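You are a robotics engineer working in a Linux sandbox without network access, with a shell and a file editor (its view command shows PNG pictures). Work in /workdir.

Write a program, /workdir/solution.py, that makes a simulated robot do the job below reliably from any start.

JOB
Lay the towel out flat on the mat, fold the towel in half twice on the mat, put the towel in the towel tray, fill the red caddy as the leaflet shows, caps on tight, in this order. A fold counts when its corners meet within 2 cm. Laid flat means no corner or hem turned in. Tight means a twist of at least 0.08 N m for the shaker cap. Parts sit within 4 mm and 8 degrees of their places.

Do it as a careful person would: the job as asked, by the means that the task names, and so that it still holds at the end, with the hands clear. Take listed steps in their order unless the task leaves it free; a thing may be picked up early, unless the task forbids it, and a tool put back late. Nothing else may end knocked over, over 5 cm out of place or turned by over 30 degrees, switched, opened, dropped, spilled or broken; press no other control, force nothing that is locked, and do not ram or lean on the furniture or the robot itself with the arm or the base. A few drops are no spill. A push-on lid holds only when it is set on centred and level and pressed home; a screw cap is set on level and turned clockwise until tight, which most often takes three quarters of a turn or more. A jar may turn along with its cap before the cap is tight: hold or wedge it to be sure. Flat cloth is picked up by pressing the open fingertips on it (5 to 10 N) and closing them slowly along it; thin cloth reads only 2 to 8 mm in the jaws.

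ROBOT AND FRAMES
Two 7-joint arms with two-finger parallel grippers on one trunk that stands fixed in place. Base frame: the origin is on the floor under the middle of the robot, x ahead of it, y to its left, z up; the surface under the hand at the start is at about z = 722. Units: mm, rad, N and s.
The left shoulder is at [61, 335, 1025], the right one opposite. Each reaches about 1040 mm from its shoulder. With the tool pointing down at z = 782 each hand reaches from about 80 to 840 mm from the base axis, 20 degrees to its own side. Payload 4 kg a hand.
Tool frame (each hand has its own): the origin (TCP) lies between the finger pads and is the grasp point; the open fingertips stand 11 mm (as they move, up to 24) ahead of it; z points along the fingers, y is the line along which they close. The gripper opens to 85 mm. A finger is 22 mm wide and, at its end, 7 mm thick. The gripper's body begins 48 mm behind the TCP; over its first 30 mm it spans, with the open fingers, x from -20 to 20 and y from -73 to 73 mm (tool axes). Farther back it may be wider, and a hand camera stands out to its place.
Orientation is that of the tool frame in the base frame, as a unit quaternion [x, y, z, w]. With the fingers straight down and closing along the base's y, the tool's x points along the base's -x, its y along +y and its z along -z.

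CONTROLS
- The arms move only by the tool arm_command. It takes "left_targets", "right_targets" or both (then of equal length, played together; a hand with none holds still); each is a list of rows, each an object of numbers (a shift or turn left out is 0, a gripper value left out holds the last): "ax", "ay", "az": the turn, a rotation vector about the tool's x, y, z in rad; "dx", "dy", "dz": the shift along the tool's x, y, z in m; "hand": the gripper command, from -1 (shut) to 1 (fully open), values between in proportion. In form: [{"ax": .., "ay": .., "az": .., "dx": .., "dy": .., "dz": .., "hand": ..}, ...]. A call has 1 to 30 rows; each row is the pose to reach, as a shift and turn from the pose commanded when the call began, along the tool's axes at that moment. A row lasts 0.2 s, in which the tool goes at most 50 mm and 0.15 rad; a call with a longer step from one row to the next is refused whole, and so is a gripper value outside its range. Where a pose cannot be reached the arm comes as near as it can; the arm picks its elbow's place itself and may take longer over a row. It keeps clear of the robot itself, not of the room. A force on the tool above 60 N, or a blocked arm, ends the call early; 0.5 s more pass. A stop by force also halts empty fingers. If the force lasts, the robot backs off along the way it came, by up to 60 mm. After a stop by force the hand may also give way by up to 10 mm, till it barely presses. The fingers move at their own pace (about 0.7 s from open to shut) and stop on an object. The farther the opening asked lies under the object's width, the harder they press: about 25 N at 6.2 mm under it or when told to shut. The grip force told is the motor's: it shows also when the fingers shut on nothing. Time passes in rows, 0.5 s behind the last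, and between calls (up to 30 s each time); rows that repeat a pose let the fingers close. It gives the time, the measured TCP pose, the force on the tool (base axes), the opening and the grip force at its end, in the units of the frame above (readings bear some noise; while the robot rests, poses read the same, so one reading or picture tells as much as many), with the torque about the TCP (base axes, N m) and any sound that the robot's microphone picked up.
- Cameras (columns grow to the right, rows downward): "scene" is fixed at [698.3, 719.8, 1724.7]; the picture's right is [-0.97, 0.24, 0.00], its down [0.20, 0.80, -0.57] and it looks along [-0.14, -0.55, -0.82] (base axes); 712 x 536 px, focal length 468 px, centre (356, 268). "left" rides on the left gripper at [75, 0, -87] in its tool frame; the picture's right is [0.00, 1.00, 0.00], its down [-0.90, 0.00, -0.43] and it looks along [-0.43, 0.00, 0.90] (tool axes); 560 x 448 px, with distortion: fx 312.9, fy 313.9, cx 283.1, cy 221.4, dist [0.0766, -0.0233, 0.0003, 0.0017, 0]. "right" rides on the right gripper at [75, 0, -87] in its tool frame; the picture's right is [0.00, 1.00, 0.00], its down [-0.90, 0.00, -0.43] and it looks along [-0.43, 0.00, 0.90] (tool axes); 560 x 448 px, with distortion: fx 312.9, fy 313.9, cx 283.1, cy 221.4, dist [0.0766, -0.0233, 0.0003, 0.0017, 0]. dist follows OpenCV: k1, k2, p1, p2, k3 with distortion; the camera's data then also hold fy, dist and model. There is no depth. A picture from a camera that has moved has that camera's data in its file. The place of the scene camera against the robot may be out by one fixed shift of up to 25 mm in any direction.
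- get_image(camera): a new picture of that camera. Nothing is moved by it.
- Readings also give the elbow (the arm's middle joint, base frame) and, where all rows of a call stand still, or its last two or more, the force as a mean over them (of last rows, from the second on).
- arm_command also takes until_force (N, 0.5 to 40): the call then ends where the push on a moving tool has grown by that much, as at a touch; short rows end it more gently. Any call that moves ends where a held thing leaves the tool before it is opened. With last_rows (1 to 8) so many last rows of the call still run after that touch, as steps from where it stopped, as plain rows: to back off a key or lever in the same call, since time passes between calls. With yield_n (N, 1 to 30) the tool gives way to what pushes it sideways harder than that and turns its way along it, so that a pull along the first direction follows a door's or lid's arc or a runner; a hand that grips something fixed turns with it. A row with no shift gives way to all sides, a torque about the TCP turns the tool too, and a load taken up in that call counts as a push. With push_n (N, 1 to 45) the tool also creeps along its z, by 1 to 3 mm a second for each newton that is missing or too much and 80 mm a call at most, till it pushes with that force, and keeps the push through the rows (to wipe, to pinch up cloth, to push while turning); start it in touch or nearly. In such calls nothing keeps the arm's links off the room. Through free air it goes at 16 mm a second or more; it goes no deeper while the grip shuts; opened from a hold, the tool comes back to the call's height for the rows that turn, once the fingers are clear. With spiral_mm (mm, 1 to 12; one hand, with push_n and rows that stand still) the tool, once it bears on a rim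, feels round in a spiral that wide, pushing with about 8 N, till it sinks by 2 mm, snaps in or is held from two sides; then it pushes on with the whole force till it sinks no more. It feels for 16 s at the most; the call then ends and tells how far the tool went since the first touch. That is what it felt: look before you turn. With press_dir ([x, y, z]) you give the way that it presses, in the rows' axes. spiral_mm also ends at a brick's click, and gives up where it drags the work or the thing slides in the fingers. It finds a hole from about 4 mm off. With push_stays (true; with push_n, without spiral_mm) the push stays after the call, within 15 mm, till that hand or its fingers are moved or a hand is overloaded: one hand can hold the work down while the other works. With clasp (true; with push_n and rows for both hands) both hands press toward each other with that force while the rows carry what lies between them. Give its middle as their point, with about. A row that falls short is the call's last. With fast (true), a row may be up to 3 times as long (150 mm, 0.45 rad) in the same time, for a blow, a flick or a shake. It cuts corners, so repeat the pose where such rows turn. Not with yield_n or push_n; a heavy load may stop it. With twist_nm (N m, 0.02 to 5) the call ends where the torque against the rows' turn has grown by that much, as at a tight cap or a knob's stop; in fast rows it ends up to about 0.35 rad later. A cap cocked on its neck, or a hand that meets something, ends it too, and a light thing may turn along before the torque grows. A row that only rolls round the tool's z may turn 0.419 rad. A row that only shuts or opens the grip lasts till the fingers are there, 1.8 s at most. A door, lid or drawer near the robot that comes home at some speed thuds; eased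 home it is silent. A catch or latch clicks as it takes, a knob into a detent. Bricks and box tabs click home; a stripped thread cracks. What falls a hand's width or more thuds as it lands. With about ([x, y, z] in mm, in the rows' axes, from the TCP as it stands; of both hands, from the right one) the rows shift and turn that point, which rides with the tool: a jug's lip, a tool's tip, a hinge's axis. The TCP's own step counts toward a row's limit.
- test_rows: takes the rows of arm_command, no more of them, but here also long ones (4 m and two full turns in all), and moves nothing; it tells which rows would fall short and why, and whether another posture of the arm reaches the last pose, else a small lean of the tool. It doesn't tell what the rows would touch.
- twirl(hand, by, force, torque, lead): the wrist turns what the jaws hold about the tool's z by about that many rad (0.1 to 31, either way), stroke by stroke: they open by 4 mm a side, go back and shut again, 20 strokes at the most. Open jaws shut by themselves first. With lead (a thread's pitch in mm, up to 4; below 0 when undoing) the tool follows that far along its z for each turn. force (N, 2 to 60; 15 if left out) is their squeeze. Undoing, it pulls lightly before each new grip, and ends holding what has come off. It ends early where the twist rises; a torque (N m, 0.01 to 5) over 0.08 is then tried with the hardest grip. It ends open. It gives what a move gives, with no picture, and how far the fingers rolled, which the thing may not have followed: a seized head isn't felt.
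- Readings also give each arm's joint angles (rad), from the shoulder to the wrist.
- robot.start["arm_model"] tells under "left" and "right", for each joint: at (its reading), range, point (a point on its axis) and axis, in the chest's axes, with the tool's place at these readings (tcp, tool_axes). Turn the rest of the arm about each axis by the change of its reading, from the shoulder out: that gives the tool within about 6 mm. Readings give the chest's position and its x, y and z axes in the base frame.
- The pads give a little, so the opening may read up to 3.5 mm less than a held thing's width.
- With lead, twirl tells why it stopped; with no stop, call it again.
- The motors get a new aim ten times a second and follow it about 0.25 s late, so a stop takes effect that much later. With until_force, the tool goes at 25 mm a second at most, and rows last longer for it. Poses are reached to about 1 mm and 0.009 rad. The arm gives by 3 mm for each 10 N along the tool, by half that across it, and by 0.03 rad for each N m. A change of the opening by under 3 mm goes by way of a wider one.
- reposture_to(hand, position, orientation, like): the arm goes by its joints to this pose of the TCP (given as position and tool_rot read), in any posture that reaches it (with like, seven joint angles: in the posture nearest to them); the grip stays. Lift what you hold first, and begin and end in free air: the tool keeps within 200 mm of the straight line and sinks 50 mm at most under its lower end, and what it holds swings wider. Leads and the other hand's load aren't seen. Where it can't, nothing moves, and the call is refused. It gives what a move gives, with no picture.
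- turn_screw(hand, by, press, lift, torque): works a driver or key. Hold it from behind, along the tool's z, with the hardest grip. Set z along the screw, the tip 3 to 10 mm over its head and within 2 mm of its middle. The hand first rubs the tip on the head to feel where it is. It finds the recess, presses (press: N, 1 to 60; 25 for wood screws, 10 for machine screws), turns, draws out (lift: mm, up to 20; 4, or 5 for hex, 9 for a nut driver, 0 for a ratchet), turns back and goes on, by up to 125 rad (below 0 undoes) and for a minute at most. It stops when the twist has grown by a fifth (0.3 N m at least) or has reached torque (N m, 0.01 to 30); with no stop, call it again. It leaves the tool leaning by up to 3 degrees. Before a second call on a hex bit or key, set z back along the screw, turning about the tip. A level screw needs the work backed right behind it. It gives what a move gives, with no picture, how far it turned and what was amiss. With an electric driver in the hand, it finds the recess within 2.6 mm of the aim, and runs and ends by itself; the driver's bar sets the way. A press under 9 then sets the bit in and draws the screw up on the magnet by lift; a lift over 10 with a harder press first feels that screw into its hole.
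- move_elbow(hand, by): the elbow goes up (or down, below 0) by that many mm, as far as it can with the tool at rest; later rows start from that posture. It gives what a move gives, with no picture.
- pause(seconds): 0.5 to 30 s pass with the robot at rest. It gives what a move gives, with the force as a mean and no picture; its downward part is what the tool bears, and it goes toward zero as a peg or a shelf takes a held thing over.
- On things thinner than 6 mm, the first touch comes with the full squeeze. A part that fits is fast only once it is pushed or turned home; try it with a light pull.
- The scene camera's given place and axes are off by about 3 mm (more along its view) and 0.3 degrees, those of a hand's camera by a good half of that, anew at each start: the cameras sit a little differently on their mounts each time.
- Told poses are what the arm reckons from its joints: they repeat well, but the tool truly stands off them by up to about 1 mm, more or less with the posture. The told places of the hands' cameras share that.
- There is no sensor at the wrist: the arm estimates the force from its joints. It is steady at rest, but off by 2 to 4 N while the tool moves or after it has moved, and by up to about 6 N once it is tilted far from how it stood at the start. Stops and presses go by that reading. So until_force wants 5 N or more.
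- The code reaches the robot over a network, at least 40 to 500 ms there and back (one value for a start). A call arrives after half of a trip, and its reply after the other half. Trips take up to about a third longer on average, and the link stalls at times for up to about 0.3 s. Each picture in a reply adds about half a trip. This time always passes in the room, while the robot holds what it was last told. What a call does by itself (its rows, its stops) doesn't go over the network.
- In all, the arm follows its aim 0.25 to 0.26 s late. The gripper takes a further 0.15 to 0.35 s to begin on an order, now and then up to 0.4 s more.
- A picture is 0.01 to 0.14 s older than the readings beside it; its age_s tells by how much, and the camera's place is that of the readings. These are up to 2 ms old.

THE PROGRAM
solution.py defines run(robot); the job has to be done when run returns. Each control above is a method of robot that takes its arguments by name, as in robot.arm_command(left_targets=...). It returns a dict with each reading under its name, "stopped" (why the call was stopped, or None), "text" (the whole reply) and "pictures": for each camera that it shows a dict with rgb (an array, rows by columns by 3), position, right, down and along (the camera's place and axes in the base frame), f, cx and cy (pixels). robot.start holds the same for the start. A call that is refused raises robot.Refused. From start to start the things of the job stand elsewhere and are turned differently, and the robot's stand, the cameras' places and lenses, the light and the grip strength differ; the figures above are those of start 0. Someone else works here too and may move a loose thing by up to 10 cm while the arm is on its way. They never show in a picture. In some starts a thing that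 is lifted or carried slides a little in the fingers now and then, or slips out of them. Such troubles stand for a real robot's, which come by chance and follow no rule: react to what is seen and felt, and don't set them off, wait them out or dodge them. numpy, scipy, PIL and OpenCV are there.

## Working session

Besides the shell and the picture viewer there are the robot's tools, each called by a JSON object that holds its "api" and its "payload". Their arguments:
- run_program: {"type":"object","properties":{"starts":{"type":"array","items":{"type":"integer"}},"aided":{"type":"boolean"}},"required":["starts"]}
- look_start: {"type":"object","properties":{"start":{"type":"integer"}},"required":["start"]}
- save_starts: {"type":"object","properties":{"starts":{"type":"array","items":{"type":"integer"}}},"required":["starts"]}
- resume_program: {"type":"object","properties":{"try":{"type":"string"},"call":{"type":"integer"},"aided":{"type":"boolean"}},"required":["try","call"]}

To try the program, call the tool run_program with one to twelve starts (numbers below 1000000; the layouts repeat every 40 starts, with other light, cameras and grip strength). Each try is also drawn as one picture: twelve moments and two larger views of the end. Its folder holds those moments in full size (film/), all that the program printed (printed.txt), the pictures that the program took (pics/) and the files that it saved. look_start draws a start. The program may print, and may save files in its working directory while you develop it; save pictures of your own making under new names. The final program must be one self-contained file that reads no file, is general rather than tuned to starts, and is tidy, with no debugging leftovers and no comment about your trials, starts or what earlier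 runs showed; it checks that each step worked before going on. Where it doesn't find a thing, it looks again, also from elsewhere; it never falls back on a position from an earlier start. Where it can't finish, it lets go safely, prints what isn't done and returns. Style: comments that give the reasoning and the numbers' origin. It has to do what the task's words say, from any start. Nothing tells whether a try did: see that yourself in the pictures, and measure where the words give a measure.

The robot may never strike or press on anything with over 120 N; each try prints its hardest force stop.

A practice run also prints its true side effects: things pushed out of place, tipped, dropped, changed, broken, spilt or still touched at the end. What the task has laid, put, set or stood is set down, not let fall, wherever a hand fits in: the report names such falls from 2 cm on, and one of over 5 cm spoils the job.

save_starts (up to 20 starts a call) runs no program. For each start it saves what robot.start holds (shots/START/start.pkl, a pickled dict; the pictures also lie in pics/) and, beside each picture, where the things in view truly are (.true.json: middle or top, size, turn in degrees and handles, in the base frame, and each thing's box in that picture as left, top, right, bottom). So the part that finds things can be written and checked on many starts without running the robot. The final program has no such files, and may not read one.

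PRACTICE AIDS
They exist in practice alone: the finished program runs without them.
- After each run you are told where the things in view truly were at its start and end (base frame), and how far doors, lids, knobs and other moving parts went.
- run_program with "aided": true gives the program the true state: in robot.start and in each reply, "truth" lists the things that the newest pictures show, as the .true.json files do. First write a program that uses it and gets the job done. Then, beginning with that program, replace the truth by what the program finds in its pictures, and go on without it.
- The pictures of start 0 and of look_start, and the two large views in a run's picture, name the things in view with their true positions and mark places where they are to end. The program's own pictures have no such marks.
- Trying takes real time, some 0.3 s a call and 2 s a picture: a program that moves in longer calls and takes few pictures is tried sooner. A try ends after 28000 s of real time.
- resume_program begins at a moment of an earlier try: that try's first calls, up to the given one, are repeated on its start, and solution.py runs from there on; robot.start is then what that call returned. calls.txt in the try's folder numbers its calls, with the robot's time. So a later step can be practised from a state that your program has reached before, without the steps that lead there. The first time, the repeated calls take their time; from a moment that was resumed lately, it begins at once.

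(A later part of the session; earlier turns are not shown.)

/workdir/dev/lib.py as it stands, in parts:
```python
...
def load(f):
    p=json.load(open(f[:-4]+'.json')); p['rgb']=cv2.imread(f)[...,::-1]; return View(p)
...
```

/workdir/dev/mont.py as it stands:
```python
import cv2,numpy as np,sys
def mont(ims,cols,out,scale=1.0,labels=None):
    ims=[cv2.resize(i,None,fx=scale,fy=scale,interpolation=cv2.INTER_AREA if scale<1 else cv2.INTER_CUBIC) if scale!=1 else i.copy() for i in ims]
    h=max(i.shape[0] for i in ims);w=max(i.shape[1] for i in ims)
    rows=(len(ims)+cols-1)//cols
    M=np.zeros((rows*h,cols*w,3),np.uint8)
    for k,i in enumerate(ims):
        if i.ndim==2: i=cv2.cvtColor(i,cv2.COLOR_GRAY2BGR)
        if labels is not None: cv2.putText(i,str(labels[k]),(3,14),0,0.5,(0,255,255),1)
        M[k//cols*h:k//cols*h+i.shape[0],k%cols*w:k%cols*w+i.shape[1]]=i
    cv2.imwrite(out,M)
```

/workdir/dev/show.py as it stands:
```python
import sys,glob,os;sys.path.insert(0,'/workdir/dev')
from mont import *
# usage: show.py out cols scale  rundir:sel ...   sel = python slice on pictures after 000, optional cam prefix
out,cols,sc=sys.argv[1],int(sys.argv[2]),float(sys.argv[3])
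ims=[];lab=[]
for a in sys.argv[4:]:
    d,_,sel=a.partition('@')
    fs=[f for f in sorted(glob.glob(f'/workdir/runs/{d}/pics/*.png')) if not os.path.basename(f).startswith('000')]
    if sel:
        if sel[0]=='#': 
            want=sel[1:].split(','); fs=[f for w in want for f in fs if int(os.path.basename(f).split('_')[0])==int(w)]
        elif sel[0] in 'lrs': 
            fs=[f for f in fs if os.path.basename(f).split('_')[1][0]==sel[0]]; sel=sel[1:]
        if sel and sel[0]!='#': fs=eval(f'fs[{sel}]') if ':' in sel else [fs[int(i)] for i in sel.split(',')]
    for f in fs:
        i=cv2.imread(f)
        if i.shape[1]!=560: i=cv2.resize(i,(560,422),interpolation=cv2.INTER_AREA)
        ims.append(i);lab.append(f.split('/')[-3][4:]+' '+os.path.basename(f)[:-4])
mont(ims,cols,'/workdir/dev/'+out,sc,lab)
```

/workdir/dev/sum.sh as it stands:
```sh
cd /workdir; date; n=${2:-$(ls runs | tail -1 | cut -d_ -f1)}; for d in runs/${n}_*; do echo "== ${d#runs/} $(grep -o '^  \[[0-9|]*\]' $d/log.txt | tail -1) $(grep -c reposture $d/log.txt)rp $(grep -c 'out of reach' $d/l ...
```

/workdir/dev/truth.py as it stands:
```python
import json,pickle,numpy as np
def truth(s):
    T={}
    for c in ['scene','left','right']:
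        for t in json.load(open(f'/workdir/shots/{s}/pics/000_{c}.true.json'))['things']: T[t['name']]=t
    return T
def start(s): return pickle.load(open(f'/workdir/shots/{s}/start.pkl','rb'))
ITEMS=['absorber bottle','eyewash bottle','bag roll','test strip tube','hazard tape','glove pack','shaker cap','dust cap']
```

```bash
cd /workdir && grep -hE '^R' runs/03[45]_start0/log.txt| cut -c1-170;  python3 dev/show.py a.png 4 0.7 034_start0@-6,-3,-2,-1 035_start0@-6,-3,-2,-1
```

```text
R  hang dz [-2, -4, 3] w [3.6, 4.4]
R   laid [[-9, 19], [-5, 12], [-5, 21]] max 22 open 0.23 top 42
R   low 8 [[-6, 13], [-5, 11], [-3, 14]] max 16 open 0.22 top 38
R   low 4 [[-4, 10], [-5, 10], [-2, 9]] max 12 open 0.22 top 34
R   low 4 [[-5, 10], [-5, 10], [-2, 9]] max 12 open 0.22 top 34
R   open [[-5, 10], [-5, 10], [-2, 9]] max 12 open 0.25 top 21
R fold2 [[-5, 10], [-5, 10], [-2, 9]] max 12 open 0.25 top 20
R  hang dz [-2, -4, 3] w [3.6, 4.4]
R   laid [[-9, 17], [-6, 12], [-4, 18]] max 19 open 0.23 top 41
R   low 8 [[-6, 12], [-5, 10], [-3, 11]] max 14 open 0.23 top 36
R   low 4 [[-6, 10], [-5, 9], [-2, 7]] max 12 open 0.23 top 33
R   low 4 [[-6, 10], [-5, 9], [-2, 7]] max 12 open 0.23 top 33
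R   open [[-5, 10], [-4, 8], [-2, 7]] max 12 open 0.26 top 21
R fold2 [[-5, 10], [-4, 8], [-2, 7]] max 12 open 0.26 top 21
```

View /workdir/dev/a.png

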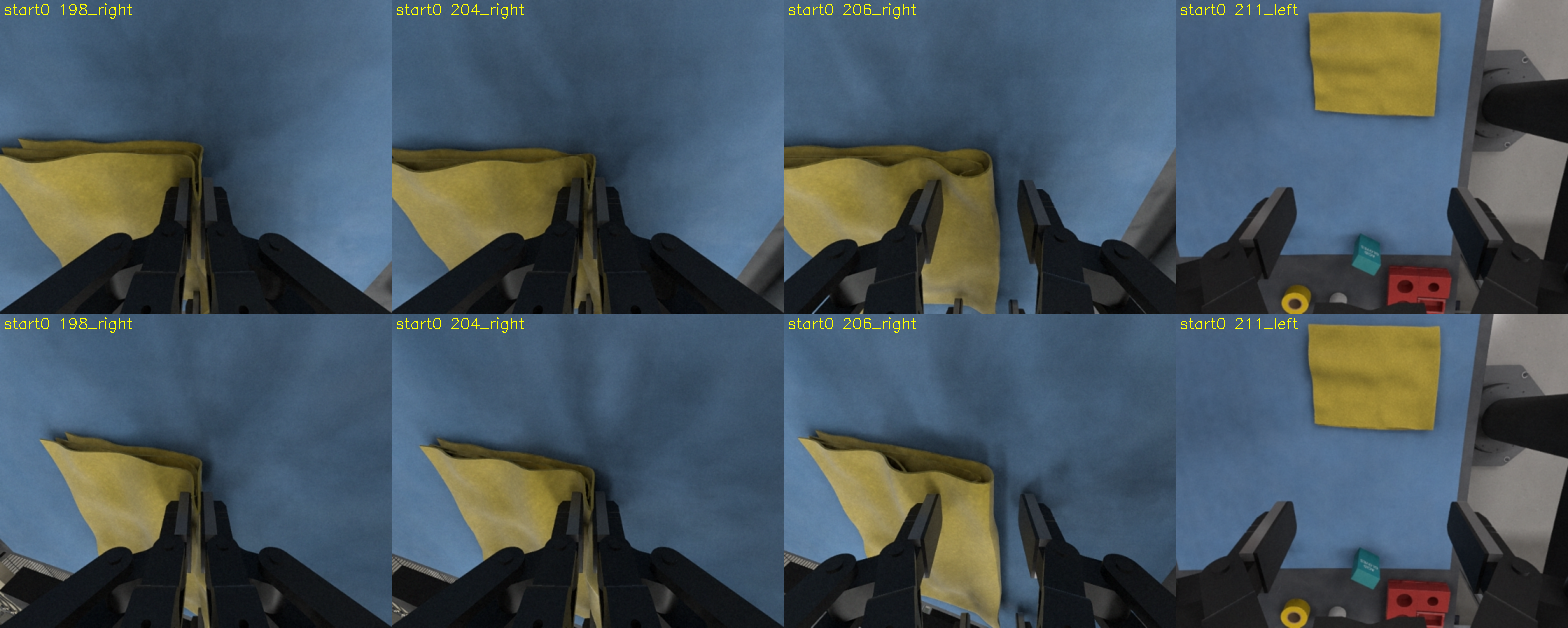

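```bash
cd /workdir && bash dev/sum.sh '^R (flat|seed|EXC|fold1)|tauten [0-9]|< (find_diag|change|take_edge False|draw_flat False|lift_heap)' 022 110 | sed 's/ err.*//; s/R flat //' | tr '\n' '|' | sed 's/==/\n==/g' | cut -c1-900
```

```text
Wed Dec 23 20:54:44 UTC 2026|
== 022_start0   [413|929] 3rp 2oor|R seed 3 [646,10]|< lift_heap True|> tauten 520.0|< tauten 500.0|< find_diagonal 500.0|< change_to_edge True|> tauten 320.0|< tauten 239.4|first2 [1,2,2,3] [291,295,383,384] 0.937 0.97 13|> tauten 320.0|< tauten 178.7|v3 w-1 [1,2,3,2] [292,294,393,393] 0.958 0.97 7|> tauten 320.0|< tauten 178.41|v0 w1 [3,1,3,5] [287,296,386,392] 0.942 0.98 14|> tauten 320.0|< tauten 265.8|v1 w-1 [4,3,4,4] [293,295,389,391] 0.955 1.0 7|R fold1 [[3,-3],[3,1]] max 6 open 0.52 top 12|
== 022_start1   [210|518] 0rp 1oor|R seed 0 [651,8]|< lift_heap True|> tauten 520.0|< tauten 491.9|< find_diagonal 491.9|< change_to_edge True|> tauten 320.0|< tauten 211.2|first0 [1,1,3,2] [285,290,384,388] 0.928 0.98 11|> tauten 320.0|< tauten 185.0|v0 w-1 [2,1,3,1] [288,293,387,387] 0.936 0.98 9|> tauten 320.0|< tauten 263.2|v1 w1 [2,2,4,5] [292,295,382,391] 0.942 0.99 12|> tauten 320.0|< tauten 209.91|< draw_flat False|
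== 022_start10   [380|859] 1rp 1oor|R seed 0 [602,9]|< lift_heap True|> tauten 520.0|< tauten 493.4|< find_diagonal 493.4|< change_to_edge True|> tauten 320.0|< tauten 270.81|first1 [2,2,4,7] [289,294,386,386] 0.936 0.98 13|> tauten 320.0|< tauten 182.6|v0 w-1 [3,7,6,1] [288,294,387,390] 0.939 0.97 13|> tauten 320.0|< tauten 263.7|v1 w1 [2,2,5,4] [293,296,389,391] 0.957 1.0 8|> tauten 320.0|< tauten 210.41|v2 w-1 [3,9,2,1] [294,295,390,392] 0.956 1.0 10|> tauten 320.0|< tauten 194.0|v3 w1 [3,7,2,1] [292,296,395,396] 0.966 1.0 6|R fold1 [[9,-5],[4,-6]] max 12 open 0.52 top 16|
== 022_start16   [168|461] 0rp 0oor|R seed 2 [604,9]|< lift_heap True|> tauten 520.0|< tauten 510.4|< find_diagonal 510.4|< change_to_edge True|> tauten 320.0|< tauten 271.0|< draw_flat False|
== 022_start18   [545|1202] 5rp 4oor|R seed 3 [602,8]|< lift_heap True|> tauten 520.0|< tauten 505.3|< find_diagonal 505.3|< change_to_edge True|> tauten 320.0|< tauten 245.8|first1 [4,3,1,2] [246,252,389,392] 0.812 0.85 25|> tauten 320.0|< tauten 150.91|v3 w-1 [5,2,2,4] [239,252,393,397] 0.804 0.84 23|> tauten 320.0|< tauten 119.12|v0 w1 [3,6,3,5] [227,257,388,398] 0.79 0.83 19|> tauten 320.0|< tauten 248.3|v1 w-1 [7,4,2,9] [232,262,340,371] 0.732 0.76 36|> tauten 320.0|< tauten 128.36|v2 w1 [11,6,10,19] [231,258,350,354] 0.707 0.74 32|> tauten 320.0|< tauten 146.62|v3 w-1 [8,3,3,2] [231,251,388,393] 0.784 0.82 26|> tauten 320.0|< tauten 101.36|v0 w1 [29,11,5,9] [215,263,372,397] 0.739 0.77 43|R fold1 [[89,-18],[3,-32]] max 91 open 0.44 top 23|
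== 022_start20   [355|881] 3rp 4oor|R seed 1 [600,10]|< lift_heap True|> tauten 520.0|< tauten 501.8|< find_diagonal 501.8|< change_to_edge True|> tauten 320.0|< tauten 228.7|first2 [3,2,1,8] [286,295,376,386] 0.921 0.97 19|> tauten 320.0|< tauten 269.2|v1 w-1 [1,4,5,3] [292,293,368,372] 0.913 0.96 20|> tauten 320.0|< tauten 211.2|v2 w1 [4,4,4,14] [289,298,378,396] 0.939 0.98 17|> tauten 320.0|< tauten 179.51|v3 w-1 [3,2,4,3] [292,292,390,394] 0.954 1.0 9|R fold1 [[1,-8],[4,-2]] max 13 open 0.51 top 15|
== 022_start21   [405|971] 1rp 2oor|R seed 0 [600,6]|< lift_heap True|> tauten 520.0|< tauten 487.4|< find_diagonal 487.4|< change_to_edge True|> tauten 320.0|< tauten 215.3|first2 [2,3,2,6] [290,299,378,396] 0.945 0.97 16|> tauten 320.0|< tauten 195.11|v0 w-1 [3,2,4,0] [290,294,385,390] 0.944 0.98 10|> tauten 320.0|< tauten 269.4|v1 w1 [0,2,3,3] [291,296,393,394] 0.962 1.0 9|> tauten 320.0|< tauten 205.8|v2 w-1 [2,10,2,33] [294,295,390,392] 0.945 0.98 17|> tauten 320.0|< tauten 160.32|v3 w1 [3,4,5,1] [288,299,393,395] 0.964 1.0 9|R fold1 [[4,-2],[4,2]] max 5 open 0.51 top 12|
== 022_start25   [480|1022] 2rp 4oor|R seed 3 [496,6]|< lift_heap True|> tauten 520.0|< tauten 498.5|< find_diagonal 498.5|< change_to_edge True|> tauten 320.0|< tauten 260.4|first1 [2,1,20,5] [292,292,312,384] 0.836 0.87 27|> tauten 320.0|< tauten 231.11|v3 w-1 [2,4,14,4] [287,295,348,391] 0.887 0.92 17|> tauten 320.0|< tauten 180.7|v0 w1 [7,7,3,1] [266,284,364,397] 0.87 0.9 33|> tauten 320.0|< tauten 268.1|v1 w-1 [5,4,2,35] [294,296,386,395] 0.948 0.98 16|> tauten 320.0|< tauten 232.8|v2 w1 [2,39,10,40] [291,296,382,389] 0.915 0.95 16|> tauten 320.0|< tauten 192.7|v3 w-1 [3,36,7,40] [287,298,391,394] 0.931 0.97 12|> tauten 320.0|< tauten 176.01|v0 w1 [3,37,1,35] [293,294,383,392] 0.926 0.96 13|R fold1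 [[-15,-30],[19,2]] max 34 open 0.5 top 27|
== 022_start32   [113|243] 1rp 0oor|R seed 1 [650,106]|< lift_heap True|> tauten 520.0|< tauten 510.2|< find_diagonal 510.2|< change_to_edge True|> tauten 320.0|< tauten 252.5|< draw_flat False|
== 022_start33   [454|1001] 3rp 5oor|R seed 2 [597,4]|< lift_heap True|> tauten 520.0|< tauten 508.1|< find_diagonal 508.1|< change_to_edge True|> tauten 320.0|< tauten 250.1|first2 [35,65,8,18] [50,263,411,428] 0.485 0.51 47|> tauten 320.0|< tauten 118.77|v2 w-1 [36,56,16,31] [208,295,337,383] 0.704 0.72 26|> tauten 320.0|< tauten 115.21|v3 w1 [8,43,2,18] [164,302,391,391] 0.727 0.76 24|> tauten 320.0|< tauten 160.35|v0 w-1 [35,11,24,13] [211,245,387,390] 0.705 0.73 29|> tauten 320.0|< tauten 189.4|v1 w1 [1,4,5,5] [230,280,315,344] 0.697 0.72 29|> tauten 320.0|< tauten 190.8|v2 w-1 [2,15,7,4] [287,293,387,392] 0.931 0.96 14|> tauten 320.0|< tauten 180.31|v3 w1 [2,1,9,4] [290,293,395,395] 0.957 0.98 11|R fold1 [[2,-8],[21,-14]] max 25 open 0.51 top 16|
== 022_start36   [235|565] 0rp 0oor|R seed 3 [598,4]|< lift_heap True|> tauten 520.0|< tauten 507.2|< find_diagonal 507.2|< change_to_edge True|> tauten 320.0|< tauten 212.2|first0 [3,1,2,4] [290,292,378,391] 0.93 0.97 15|> tauten 320.0|< tauten 191.81|v3 w-1 [4,4,4,4] [288,293,392,394] 0.948 0.99 8|> tauten 320.0|< tauten 191.1|v0 w1 [3,3,4,2] [293,293,388,393] 0.952 1.0 8|> tauten 320.0|< tauten 306.6|< draw_flat False|
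== 022_start7   [376|898] 3rp 4oor|R seed 1 [602,6]|< lift_heap True|> tauten 520.0|< tauten 492.6|< find_diagonal 492.6|< change_to_edge True|> tauten 320.0|< tauten 248.2|first2 [2,1,1,4] [291,294,389,391] 0.949 0.98 11|> tauten 320.0|< tauten 272.9|v1 w-1 [3,1,3,1] [294,295,389,394] 0.961 1.0 8|> tauten 320.0|< tauten 203.01|v2 w1 [2,0,37,4] [290,297,387,395] 0.945 0.98 21|> tauten 320.0|< tauten 179.2|v3 w-1 [5,1,5,5] [293,294,393,396] 0.962 0.99 11|R fold1 [[-1,-2],[4,2]] max 7 open 0.5 top 16|
```

```bash
cd /workdir && for s in 18 33 25 20 7; do echo "== $s"; grep -nE 'stopped|out of reach|reposture' runs/022_start$s/log.txt | sed 's/, /,/g' | cut -c1-260; done; cat runs/022_start18/printed.txt | tail -3
```

```text
== 18
10:  reposture left [395,388,923] [-1.112,0.74,-1.494,2.002,0.799,1.204,0.665] > [-0.173,0.237,0.012,2.03,-0.014,0.874,1.569] True
58:  [109|230] n10 l [550,175,1220]>[549,171,1220] w1.5 F[0,-5,0] r [550,-345,1220]>[549,-341,1220] w2.0 F[0,4,0] {'until_force': 6.0} ["stopped in row 10 (right hand): the force on the tool changed by as much as was asked; the commanded pose now lies on the r
77:  [141|312] n12 l [373,75,1129]>[373,41,1128] w1.5 F[-1,-1,-1] r [373,-245,1129]>[373,-212,1129] w2.4 F[0,0,1] {'until_force': 6.0} ["stopped in row 9 (right hand): the force on the tool changed by as much as was asked; the commanded pose now lies on the ro
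105:  [183|416] n15 l [613,75,1175]>[612,-5,1174] w4.8 F[-1,-3,0] r [613,-245,1175]>[613,-163,1174] w11.2 F[-1,1,0] {'until_force': 6.0} ["stopped in row 5 (right hand): the force on the tool changed by as much as was asked; the commanded pose now lies on the 
131:  [223|517] n15 l [373,75,1175]>[363,-27,1174] w4.1 F[0,-1,0] r [373,-245,1175]>[379,-152,1176] w11.6 F[-1,2,-1] {'until_force': 6.0} ["stopped in row 2 (right hand): the force on the tool changed by as much as was asked (hand on the other arm); the comman
156:  [258|607] n9 l [613,75,1129]>[613,43,1129] w2.4 F[0,0,1] r [613,-245,1129]>[613,-212,1128] w2.8 F[-2,0,1] {'until_force': 6.0} ["stopped in row 6 (right hand): the force on the tool changed by as much as was asked; the commanded pose now lies on the row'
181:  [299|714] n12 l [373,-32,1142]>[412,-38,996] w4.1 F[-1,-1,1] r [373,-138,1142]>[412,-134,984] w3.2 F[-1,-1,0]  ['stopped in row 9 (right hand): the force on the tool passed its limit at 68 N (the readings are from after the stop) (hand on the other arm);
183:  [302|723] n29 l [373,75,1142]>[404,-18,1024] w4.1 F[0,-3,1] r [373,-245,1142]>[404,-152,1015] w3.2 F[-1,3,1] {'until_force': 6.0} ["stopped in row 7 (right hand): the force on the tool changed by as much as was asked; the commanded pose now lies on the r
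202:  reposture right [420,-247,803] [-0.433,0.803,-0.991,2.061,0.946,0.833,-0.848] > [0.232,0.541,0.012,2.084,-0.014,0.525,0.075] True
203:  reposture left [375,-82,804] [0.443,0.96,-0.873,1.548,0.82,1.031,-1.831] > [0.941,0.763,0.042,1.566,-0.04,0.819,-1.166] True
212:  [350|822] n15 l [613,75,1175]>[610,-7,1174] w3.6 F[0,-1,2] r [613,-245,1175]>[613,-161,1175] w2.8 F[0,4,0] {'until_force': 6.0} ["stopped in row 6 (left hand): the force on the tool changed by as much as was asked; the commanded pose now lies on the row'
238:  [387|884] n16 l [373,75,1175]>[360,-35,1175] w3.2 F[-1,0,1] r [373,-245,1175]>[380,-142,1176] w2.8 F[0,0,0] {'until_force': 6.0} ["stopped in row 2 (right hand): the force on the tool changed by as much as was asked (hand on the other arm); the commanded
242:  [396|902] n22 l [725,-34,772]>[662,-28,804] w3.2 F[-41,7,9] r [728,-136,772]>[681,-134,805] w2.8 F[42,-6,-9]  ['left hand out of reach,: row 20 (row 20: the arm would meet the other arm; short by 14.0 mm and 0.035 rad)','right hand out of reach,: row 20 
243:  [397|905] n12 l [724,-46,749]>[664,-26,805] w3.6 F[-45,3,9] r [728,-124,749]>[682,-133,805] w3.2 F[45,-4,-9]  ['right hand out of reach,: row 1 (row 1: the arm would meet the other arm; short by 6.0 mm and 0.0 rad)']
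251:  reposture right [431,-465,1080] [1.894,-0.827,1.283,1.546,0.81,1.801,-0.501] > [-0.271,0.202,0.099,1.522,-0.016,1.421,0.375] True
280:  [460|1049] n12 l [435,-83,803]>[511,-43,1008] w60.3 F[-1,0,0] r [644,-93,803]>[481,-377,1014] w60.3 F[1,-1,2]  ['right hand out of reach,: row 3 (row 3: joint 5,7 at its end (1 is at the shoulder); short by 6.0 mm and 0.0 rad)']
282:  [464|1051] n9 r [644,-93,803]>[483,-375,1011] w60.3 F[2,0,0]  ['right hand out of reach,: row 1 (row 1: joint 5,7 at its end (1 is at the shoulder); short by 39.0 mm and 0.017 rad)']
283:  reposture right [644,-93,803] [2.826,-0.353,2.915,1.553,-3.054,-1.3,-3.067] > [0.36,1.171,0.063,0.667,-0.14,1.51,-0.351] True
== 33
45:  reposture left [530,192,1120] [-1.108,0.782,-1.307,1.768,-0.56,0.829,-1.456] > [-0.353,0.394,-0.012,1.787,1.925,-1.417,2.169] True
77:  [116|293] n12 l [373,72,1142]>[374,41,1142] w1.5 F[-1,4,0] r [373,-248,1142]>[373,-216,1142] w0.9 F[1,1,-3] {'until_force': 6.0} ['stopped in row 9 (right hand): the held thing left the tool; the commanded pose is now the measured one']
90:  [133|330] n22 l [540,-30,1105]>[597,-8,1011] w84.9 F[0,3,-2] r [430,-468,1080]>[535,-384,995] w85.2 F[1,0,0]  ['left hand out of reach,: row 14 (row 14: joint 5,7 at its end (1 is at the shoulder); short by 5.0 mm and 0.052 rad)']
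91:  [134|331] n9 l [540,-30,1105]>[596,-8,1012] w84.9 F[1,2,-1]  ['left hand out of reach,: row 1 (row 1: joint 5,7 at its end (1 is at the shoulder); short by 11.0 mm and 0.122 rad)']
92:  reposture left [540,-30,1105] [0.508,0.801,-0.019,0.764,3.058,-1.52,3.065] > [0.581,0.66,0.045,0.744,-0.178,1.646,1.004] True
106:  [169|379] n11 l [612,-51,1142]>[481,35,915] w2.4 F[-1,3,0] r [613,-124,1142]>[459,-55,918] w2.4 F[2,-1,-1]  ['the left wrist leant on something,up to 78 N','hardest press of base,trunk or arm so far: 71 N','stopped in row 5 (right hand): the arm was bloc
108:  [172|389] n48 l [613,72,1142]>[504,38,957] w2.4 F[0,-2,1] r [613,-248,1142]>[488,-87,960] w2.4 F[1,4,0] {'until_force': 6.0} ['the left wrist leant on something,up to 7 N','hardest press of base,trunk or arm so far: 71 N',"stopped in row 10 (right hand):
126:  [194|440] n3 r [651,-200,748]>[652,-204,748] w49.5 F[2,-15,-2] l [686,-79,749]>[688,-76,751] w50.1 F[-3,17,2]  ['left hand out of reach,: row 3 (row 3: the arm would meet the other arm; short by 4.0 mm and 0.0 rad)','hardest press of base,trunk or arm so
127:  [198|453] n10 r [658,-176,748]>[668,-206,748] w2.4 F[2,-1,0] l [679,-103,751]>[707,-94,751] w2.4 F[0,3,1] {'push_n': 7.0} ['hardest press of base,trunk or arm so far: 71 N','stopped in row 10 (right hand): the arm was blocked (hand on the other arm); the
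133:  [204|475] n15 l [373,72,1175]>[372,-26,1175] w2.4 F[-3,0,-2] r [373,-248,1175]>[373,-149,1176] w2.4 F[2,1,0] {'until_force': 6.0} ['hardest press of base,trunk or arm so far: 71 N',"stopped in row 3 (right hand): the force on the tool changed by as much 
138:  [211|500] n5 l [664,-42,749]>[664,-26,762] w2.4 F[-3,0,-2] r [664,-134,749]>[666,-148,764] w2.4 F[2,2,1]  ['hardest press of base,trunk or arm so far: 71 N','stopped in row 4 (left hand): the arm was blocked (hand on the other arm); the commanded pose is
159:  [236|554] n14 l [613,72,1175]>[611,-3,1174] w2.7 F[-2,-1,0] r [613,-248,1175]>[614,-170,1175] w2.4 F[2,2,-1] {'until_force': 6.0} ['hardest press of base,trunk or arm so far: 71 N',"stopped in row 5 (left hand): the force on the tool changed by as much a
184:  [267|639] n12 l [373,72,1129]>[373,10,1130] w2.7 F[0,2,0] r [373,-248,1129]>[373,-186,1129] w3.6 F[0,2,0] {'until_force': 6.0} ['hardest press of base,trunk or arm so far: 71 N',"stopped in row 4 (right hand): the force on the tool changed by as much as 
193:  [277|674] n11 l [729,7,749]>[720,7,745] w54.3 F[-2,1,0] r [732,-183,753]>[730,-183,749] w54.3 F[-1,0,0] {'push_n': 5.0} ['left hand out of reach,: row 9 (row 9: joint 4 at its end (1 is at the shoulder); short by 8.0 mm and 0.0 rad)','hardest press of ba
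211:  [299|715] n11 l [613,72,1142]>[612,11,1143] w2.1 F[0,0,0] r [613,-248,1142]>[612,-187,1142] w3.9 F[2,2,0] {'until_force': 6.0} ['hardest press of base,trunk or arm so far: 71 N',"stopped in row 4 (left hand): the force on the tool changed by as much as w
238:  [334|790] n12 l [373,72,1175]>[372,6,1174] w9.6 F[0,-2,0] r [373,-248,1175]>[372,-182,1176] w2.7 F[2,3,0] {'until_force': 6.0} ['hardest press of base,trunk or arm so far: 71 N',"stopped in row 4 (left hand): the force on the tool changed by as much as w
272:  [383|876] n3 l [405,43,872]>[406,43,819] w25.5 F[0,2,0] r [321,-246,875]>[388,-224,816] w26.4 F[0,-2,1]  ['right hand out of reach,: row 1 (row 1: joint 4 at its end (1 is at the shoulder); short by 11.0 mm and 0.0 rad)','hardest press of base,trunk or a
274:  reposture right [429,-468,1080] [-1.063,1.051,-2.089,1.501,-2.129,-2.051,2.419] > [-0.356,0.199,0.012,1.522,-0.009,1.421,0.367] True
== 25
57:  [89|211] n10 l [550,174,1220]>[550,166,1220] w1.5 F[0,-5,1] r [550,-346,1220]>[551,-339,1221] w1.5 F[-1,4,2] {'until_force': 6.0} ["stopped in row 10 (right hand): the force on the tool changed by as much as was asked; the commanded pose now lies on the r
76:  [120|294] n12 l [373,74,1129]>[373,47,1129] w1.5 F[0,-3,0] r [373,-246,1129]>[374,-221,1129] w2.5 F[-1,3,-1] {'until_force': 6.0} ["stopped in row 10 (right hand): the force on the tool changed by as much as was asked; the commanded pose now lies on the r
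102:  [155|374] n14 l [613,74,1175]>[611,33,1174] w2.5 F[1,-5,0] r [613,-246,1175]>[613,-205,1175] w3.2 F[-1,3,-1] {'until_force': 6.0} ["stopped in row 10 (left hand): the force on the tool changed by as much as was asked; the commanded pose now lies on the r
128:  [191|443] n12 l [373,74,1175]>[373,7,1175] w2.8 F[1,-3,0] r [373,-246,1175]>[373,-181,1175] w10.8 F[-1,2,0] {'until_force': 6.0} ["stopped in row 4 (right hand): the force on the tool changed by as much as was asked; the commanded pose now lies on the ro
153:  [225|522] n6 l [613,74,1129]>[612,51,1129] w3.2 F[1,-3,-1] r [613,-246,1129]>[612,-224,1129] w2.5 F[0,2,-1] {'until_force': 6.0} ["stopped in row 5 (right hand): the force on the tool changed by as much as was asked; the commanded pose now lies on the ro
180:  [259|621] n9 l [373,74,1142]>[373,33,1143] w3.5 F[1,-3,1] r [373,-246,1142]>[374,-207,1143] w2.0 F[-1,3,-2] {'until_force': 6.0} ["stopped in row 5 (right hand): the force on the tool changed by as much as was asked; the commanded pose now lies on the ro
205:  [293|701] n12 l [613,74,1175]>[611,13,1176] w2.5 F[0,-3,-2] r [613,-246,1175]>[611,-186,1176] w3.5 F[0,2,0] {'until_force': 6.0} ["stopped in row 5 (left hand): the force on the tool changed by as much as was asked; the commanded pose now lies on the row
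233:  [329|774] n12 l [373,74,1175]>[372,5,1175] w2.5 F[1,-4,-1] r [373,-246,1175]>[374,-178,1176] w2.5 F[-1,2,-2] {'until_force': 6.0} ["stopped in row 4 (left hand): the force on the tool changed by as much as was asked; the commanded pose now lies on the ro
267:  [384|874] n36 l [551,-29,1005]>[498,-2,956] w85.2 F[1,-1,-1] r [430,-466,1080]>[422,-389,1016] w85.2 F[0,0,-1]  ['left hand out of reach,: row 25 (row 25: joint 7 at its end (1 is at the shoulder); short by 7.0 mm and 0.017 rad)']
268:  [384|875] n2 l [551,-29,1005]>[498,-2,956] w85.2 F[2,-1,-1]  ['left hand out of reach,: row 1 (row 1: joint 7 at its end (1 is at the shoulder); short by 38.0 mm and 0.14 rad)']
269:  reposture left [551,-29,1005] [0.049,1.304,-1.929,1.581,-1.567,-1.826,3.058] > [0.548,0.684,-0.009,1.018,-0.148,1.347,1.04] True
279:  [404|887] n13 l [432,-86,803]>[510,-44,1066] w60.5 F[1,-1,-1] r [635,-90,803]>[470,-394,1026] w60.0 F[-1,0,0]  ['right hand out of reach,: row 3 (row 3: joint 5,7 at its end (1 is at the shoulder); short by 19.0 mm and 0.017 rad)']
281:  [408|890] n10 r [635,-90,803]>[472,-392,1024] w60.0 F[-1,-1,0]  ['right hand out of reach,: row 1 (row 1: joint 5,7 at its end (1 is at the shoulder); short by 37.0 mm and 0.017 rad)']
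282:  reposture right [635,-90,803] [-0.312,0.325,-0.234,1.548,-3.058,-1.319,-3.067] > [0.354,1.147,-0.002,0.721,-0.079,1.475,-0.361] True
== 20
16:  reposture left [408,235,925] [1.194,0.543,1.347,2.0,-0.606,1.089,-0.836] > [0.291,0.274,0.038,1.967,-0.014,0.901,-1.506] True
58:  [87|241] n10 l [550,178,1220]>[549,172,1220] w1.6 F[0,-5,0] r [550,-342,1220]>[550,-337,1220] w2.0 F[-2,3,-1] {'until_force': 6.0} ["stopped in row 10 (left hand): the force on the tool changed by as much as was asked; the commanded pose now lies on the r
77:  [114|325] n12 l [373,78,1142]>[372,36,1143] w1.2 F[0,-2,0] r [373,-242,1142]>[373,-200,1142] w2.4 F[-1,2,-2] {'until_force': 6.0} ["stopped in row 8 (right hand): the force on the tool changed by as much as was asked; the commanded pose now lies on the ro
105:  [147|404] n5 l [613,78,1129]>[613,55,1130] w2.8 F[1,0,0] r [613,-242,1129]>[613,-221,1128] w2.8 F[-1,1,0] {'until_force': 6.0} ["stopped in row 4 (right hand): the force on the tool changed by as much as was asked; the commanded pose now lies on the row'
130:  [179|481] n10 l [373,78,1142]>[374,27,1142] w2.8 F[-1,-1,0] r [373,-242,1142]>[373,-191,1144] w2.4 F[-1,1,0] {'until_force': 6.0} ["stopped in row 4 (left hand): the force on the tool changed by as much as was asked; the commanded pose now lies on the ro
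155:  [210|556] n12 l [613,78,1175]>[613,11,1174] w10.8 F[-1,-2,-1] r [613,-242,1175]>[611,-176,1175] w2.8 F[0,2,1] {'until_force': 6.0} ["stopped in row 5 (left hand): the force on the tool changed by as much as was asked; the commanded pose now lies on the r
190:  [264|687] n36 l [551,-24,1005]>[498,3,958] w85.2 F[0,0,0] r [430,-462,1080]>[421,-386,1017] w84.8 F[0,0,1]  ['left hand out of reach,: row 25 (row 25: joint 7 at its end (1 is at the shoulder); short by 8.0 mm and 0.017 rad)']
191:  [265|688] n2 l [551,-24,1005]>[498,3,958] w85.2 F[-1,0,0]  ['left hand out of reach,: row 1 (row 1: joint 7 at its end (1 is at the shoulder); short by 38.0 mm and 0.14 rad)']
192:  reposture left [551,-24,1005] [0.042,1.311,-1.946,1.588,-1.562,-1.845,3.061] > [0.543,0.675,-0.003,1.037,-0.154,1.337,1.052] True
202:  [282|705] n13 l [432,-83,803]>[510,-38,1066] w60.0 F[0,0,0] r [635,-82,803]>[470,-391,1028] w60.0 F[-1,0,0]  ['right hand out of reach,: row 3 (row 3: joint 5,7 at its end (1 is at the shoulder); short by 22.0 mm and 0.017 rad)']
204:  [286|708] n10 r [635,-82,803]>[471,-388,1025] w60.0 F[-1,0,0]  ['right hand out of reach,: row 1 (row 1: joint 5,7 at its end (1 is at the shoulder); short by 37.0 mm and 0.017 rad)']
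205:  reposture right [635,-82,803] [-0.307,0.323,-0.239,1.55,-3.056,-1.323,-3.065] > [0.375,1.166,0.033,0.677,-0.108,1.51,-0.339] True
== 7
16:  reposture left [436,456,925] [0.539,0.644,1.346,1.89,-0.691,1.178,-0.792] > [-0.278,0.346,0.061,1.859,-0.023,0.935,-1.499] True
58:  [89|227] n11 l [550,174,1220]>[551,163,1220] w1.2 F[4,-1,0] r [550,-346,1220]>[550,-337,1220] w1.6 F[-3,8,1] {'until_force': 6.0} ["stopped in row 11 (right hand): the force on the tool changed by as much as was asked; the commanded pose now lies on the r
77:  [120|310] n12 l [373,74,1142]>[373,42,1143] w1.2 F[3,-3,-3] r [373,-246,1142]>[373,-214,1142] w2.7 F[0,3,-2] {'until_force': 6.0} ["stopped in row 9 (right hand): the force on the tool changed by as much as was asked; the commanded pose now lies on the ro
105:  [156|395] n5 l [613,74,1129]>[613,54,1128] w2.3 F[4,-1,-3] r [613,-246,1129]>[613,-225,1129] w2.3 F[-2,2,0] {'until_force': 6.0} ["stopped in row 4 (right hand): the force on the tool changed by as much as was asked; the commanded pose now lies on the ro
130:  [189|484] n10 l [373,74,1142]>[374,18,1142] w3.1 F[3,-2,-3] r [373,-246,1142]>[373,-192,1141] w1.6 F[-2,5,0] {'until_force': 6.0} ["stopped in row 3 (right hand): the force on the tool changed by as much as was asked; the commanded pose now lies on the r
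155:  [223|566] n11 l [613,74,1175]>[612,7,1174] w10.9 F[3,-2,-3] r [613,-246,1175]>[612,-179,1175] w2.3 F[-2,4,0] {'until_force': 6.0} ["stopped in row 3 (right hand): the force on the tool changed by as much as was asked; the commanded pose now lies on the r
190:  [281|698] n36 l [550,-27,1005]>[498,0,956] w85.0 F[3,0,1] r [430,-466,1080]>[422,-391,1016] w85.0 F[-1,3,-1]  ['left hand out of reach,: row 25 (row 25: joint 7 at its end (1 is at the shoulder); short by 7.0 mm and 0.017 rad)']
191:  [282|699] n2 l [550,-27,1005]>[498,0,956] w85.0 F[3,1,1]  ['left hand out of reach,: row 1 (row 1: joint 7 at its end (1 is at the shoulder); short by 38.0 mm and 0.14 rad)']
192:  reposture left [550,-27,1005] [0.049,1.304,-1.927,1.587,-1.566,-1.827,3.058] > [0.546,0.677,-0.003,1.033,-0.157,1.339,1.049] True
202:  [300|714] n13 l [434,-87,803]>[510,-40,1067] w60.1 F[2,1,-1] r [636,-88,803]>[470,-396,1027] w60.5 F[-2,0,-2]  ['right hand out of reach,: row 3 (row 3: joint 5,7 at its end (1 is at the shoulder); short by 21.0 mm and 0.017 rad)']
204:  [303|716] n10 r [636,-88,803]>[472,-394,1025] w60.5 F[-2,2,-1]  ['right hand out of reach,: row 1 (row 1: joint 5,7 at its end (1 is at the shoulder); short by 37.0 mm and 0.017 rad)']
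205:  reposture right [636,-88,803] [-0.332,0.325,-0.25,1.548,-3.058,-1.321,-3.061] > [0.36,1.152,0.003,0.709,-0.079,1.484,-0.347] True
```

```bash
cd /workdir && python3 - <<'E'
import cv2,glob,json,numpy as np
ims=[]
for i in (3,37,20,33,8,26,27,5):
    f=glob.glob(f'shots/{i}/pics/*scene.png')[0]; t=json.load(open(f[:-4]+'.true.json'))['things']
    b=t[0]['box']; cx,cy=(b[0]+b[2])//2,(b[1]+b[3])//2
    im=cv2.imread(f); im=cv2.copyMakeBorder(im,100,100,100,100,0)
    c=cv2.resize(im[cy+100-80:cy+100+80,cx+100-90:cx+100+90],None,fx=2.1,fy=2.1,interpolation=cv2.INTER_CUBIC); cv2.putText(c,str(i),(5,25),0,0.8,(0,255,255),2); ims.append(c)
cv2.imwrite('dev/a.png',np.vstack([np.hstack(ims[:4]),np.hstack(ims[4:])]))
for i in range(40):
    t=json.load(open(glob.glob(f'shots/{i}/pics/*scene*.true.json')[0]))['things']
    m=[x for x in t if x['name']=='mat'][0]['top']
    print(i,[int(t[0]['centre'][k]-m[k]) for k in (0,1)],[(x['name'][:4],int(x['centre'][0]-m[0]),int(x['centre'][1]-m[1])) for x in t if 'foot_top_z' in x and x['centre'][1]-m[1]-max(x['size'][:2])/2<150 and x['centre'][1]-m[1]>-200 and 'caddy' not in x['name']],end='; ')
E
```

```text
0 [200, 147] []; 1 [123, 75] []; 2 [136, 109] [('eyew', -93, 106)]; 3 [189, 89] [('bag ', 216, 143)]; 4 [193, 106] [('haza', -23, 139)]; 5 [95, 109] [('bag ', -38, 115)]; 6 [181, 169] []; 7 [227, 92] []; 8 [107, 115] [('abso', 48, 111)]; 9 [195, 83] [('abso', 85, 147)]; 10 [85, 135] []; 11 [213, 183] [('haza', -50, 134)]; 12 [139, 166] [('haza', -104, 103)]; 13 [155, 195] []; 14 [147, 102] []; 15 [207, 179] [('shak', 80, 115)]; 16 [186, 173] []; 17 [216, 72] [('abso', -56, 140)]; 18 [142, 129] []; 19 [148, 189] [('abso', -75, 142)]; 20 [140, 90] []; 21 [216, 196] []; 22 [149, 102] []; 23 [189, 151] [('abso', 34, 135)]; 24 [158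, 110] [('test', -59, 118)]; 25 [161, 76] []; 26 [112, 101] [('abso', 41, 84)]; 27 [159, 158] [('glov', 46, 132)]; 28 [170, 181] [('glov', -25, 159)]; 29 [168, 155] [('glov', -53, 140)]; 30 [151, 112] [('shak', 44, 154)]; 31 [148, 111] []; 32 [206, 157] []; 33 [126, 138] []; 34 [153, 155] [('abso', -53, 133)]; 35 [214, 163] [('test', 135, 155), ('glov', -193, 109)]; 36 [178, 136] []; 37 [105, 151] [('bag ', 160, 87)]; 38 [102, 104] [('test', 7, 141)]; 39 [166, 84] [('abso', -145, 106)]; 
```

View /workdir/dev/a.png

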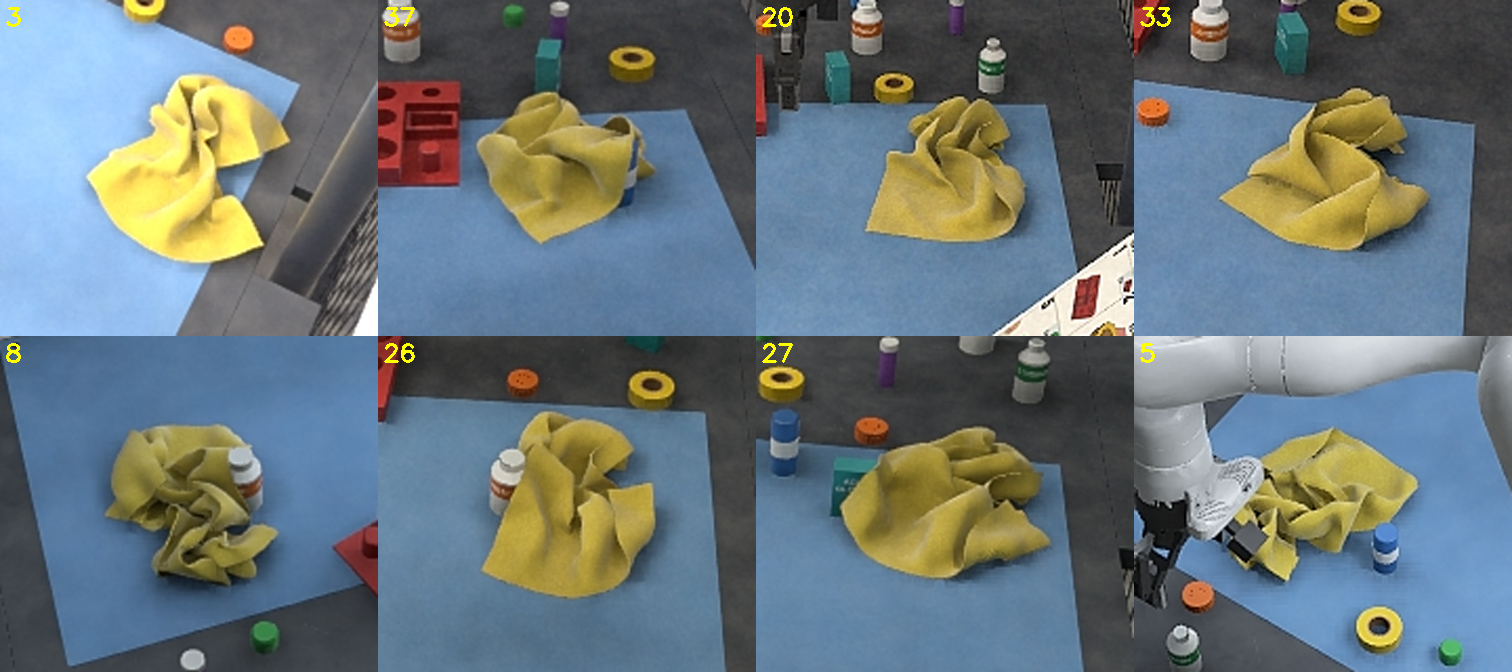

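```bash
cd /workdir && python3 dev/show.py a.png 4 0.65 022_start1@r0 022_start10@r0 022_start16@r0 022_start18@r0 022_start25@r0 022_start32@r0 022_start33@r0 022_start7@r0; cat dev/lib.py; grep -h -A3 '"name": "towel tray"' runs/031_start0/pics/*.json 2>/dev/null | head -c 600; ls runs/031_start0/pics | head -30
```

```text
import sys,glob,json,os,re;sys.path.insert(0,'/workdir/dev')
exec(''.join(open(f).read() for f in sorted(glob.glob('/workdir/src/[a-y]_*.py'))))
from truth import truth,start,ITEMS
from mont import mont
def pics(run): return [f for f in sorted(glob.glob(f'/workdir/runs/{run}/pics/*.png')) if not os.path.basename(f).startswith('000')]
def load(f):
    p=json.load(open(f[:-4]+'.json')); p['rgb']=cv2.imread(f)[...,::-1]; return View(p)
def bgr(v): return np.ascontiguousarray(v.rgb[...,::-1].astype(np.uint8))
def dot(im,p,c=(0,0,255),r=4): cv2.circle(im,(int(round(p[0])),int(round(p[1]))),r,c,1)
def R0(v): return np.round(np.asarray(v,float)).astype(int).tolist()
def R1(v): return np.round(np.asarray(v,float),1).tolist()
def logpics(run):
    """[(file, truth corners or None, previous log line)]"""
    L=open(f'/workdir/runs/{run}/log.txt').read().split('\n'); fs=pics(run); out=[]
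    for i,l in enumerate(L):
        if l.startswith('  pic'):
            m=re.search(r'T (\[\[.*\]\])',l); out.append([None,np.array(eval(m.group(1)),float) if m else None,L[i-1]])
    for o,f in zip(out,fs[-len(out):]): o[0]=f
    return out
def dataset(n='019'):
    out={}
    for d in sorted(glob.glob(f'/workdir/runs/{n}_*')):
        run=d.split('/')[-1]; M=json.load(open(d+'/meta.json')); fs=pics(run)[-len(M['meta']):]
        out[int(run.split('start')[1])]=([dict(m,file=f) for m,f in zip(M['meta'],fs)],M['truth'])
    return out
def before(run,key,n=1):
    """files of the n pictures taken last before each log line matching key"""
    L=open(f'/workdir/runs/{run}/log.txt').read().split('\n'); fs=pics(run); tot=sum(l.startswith('  pic') for l in L); fs=fs[-tot:]; k=-1; out=[]
    for l in L:
        if l.startswith('  pic'): k+=1
        if re.search(key,l): out+=fs[max(k-n+1,0):k+1]
    return out
def runs(n): return [d.split('/')[-1] for d in sorted(glob.glob(f'/workdir/runs/{n}_*'))]
PAL=np.array([(0,0,0),(255,255,255),(0,0,255),(0,128,255),(0,255,255),(0,200,0),(180,180,0),(255,60,0),(200,0,150)],np.uint8)
202_left.json
202_left.png
204_left.json
204_left.png
205_right.json
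205_right.png
206_scene.json
206_scene.png
207_left.json
207_left.png
220_right.json
220_right.png
224_right.json
224_right.png
225_scene.json
225_scene.png
230_right.json
230_right.png
```

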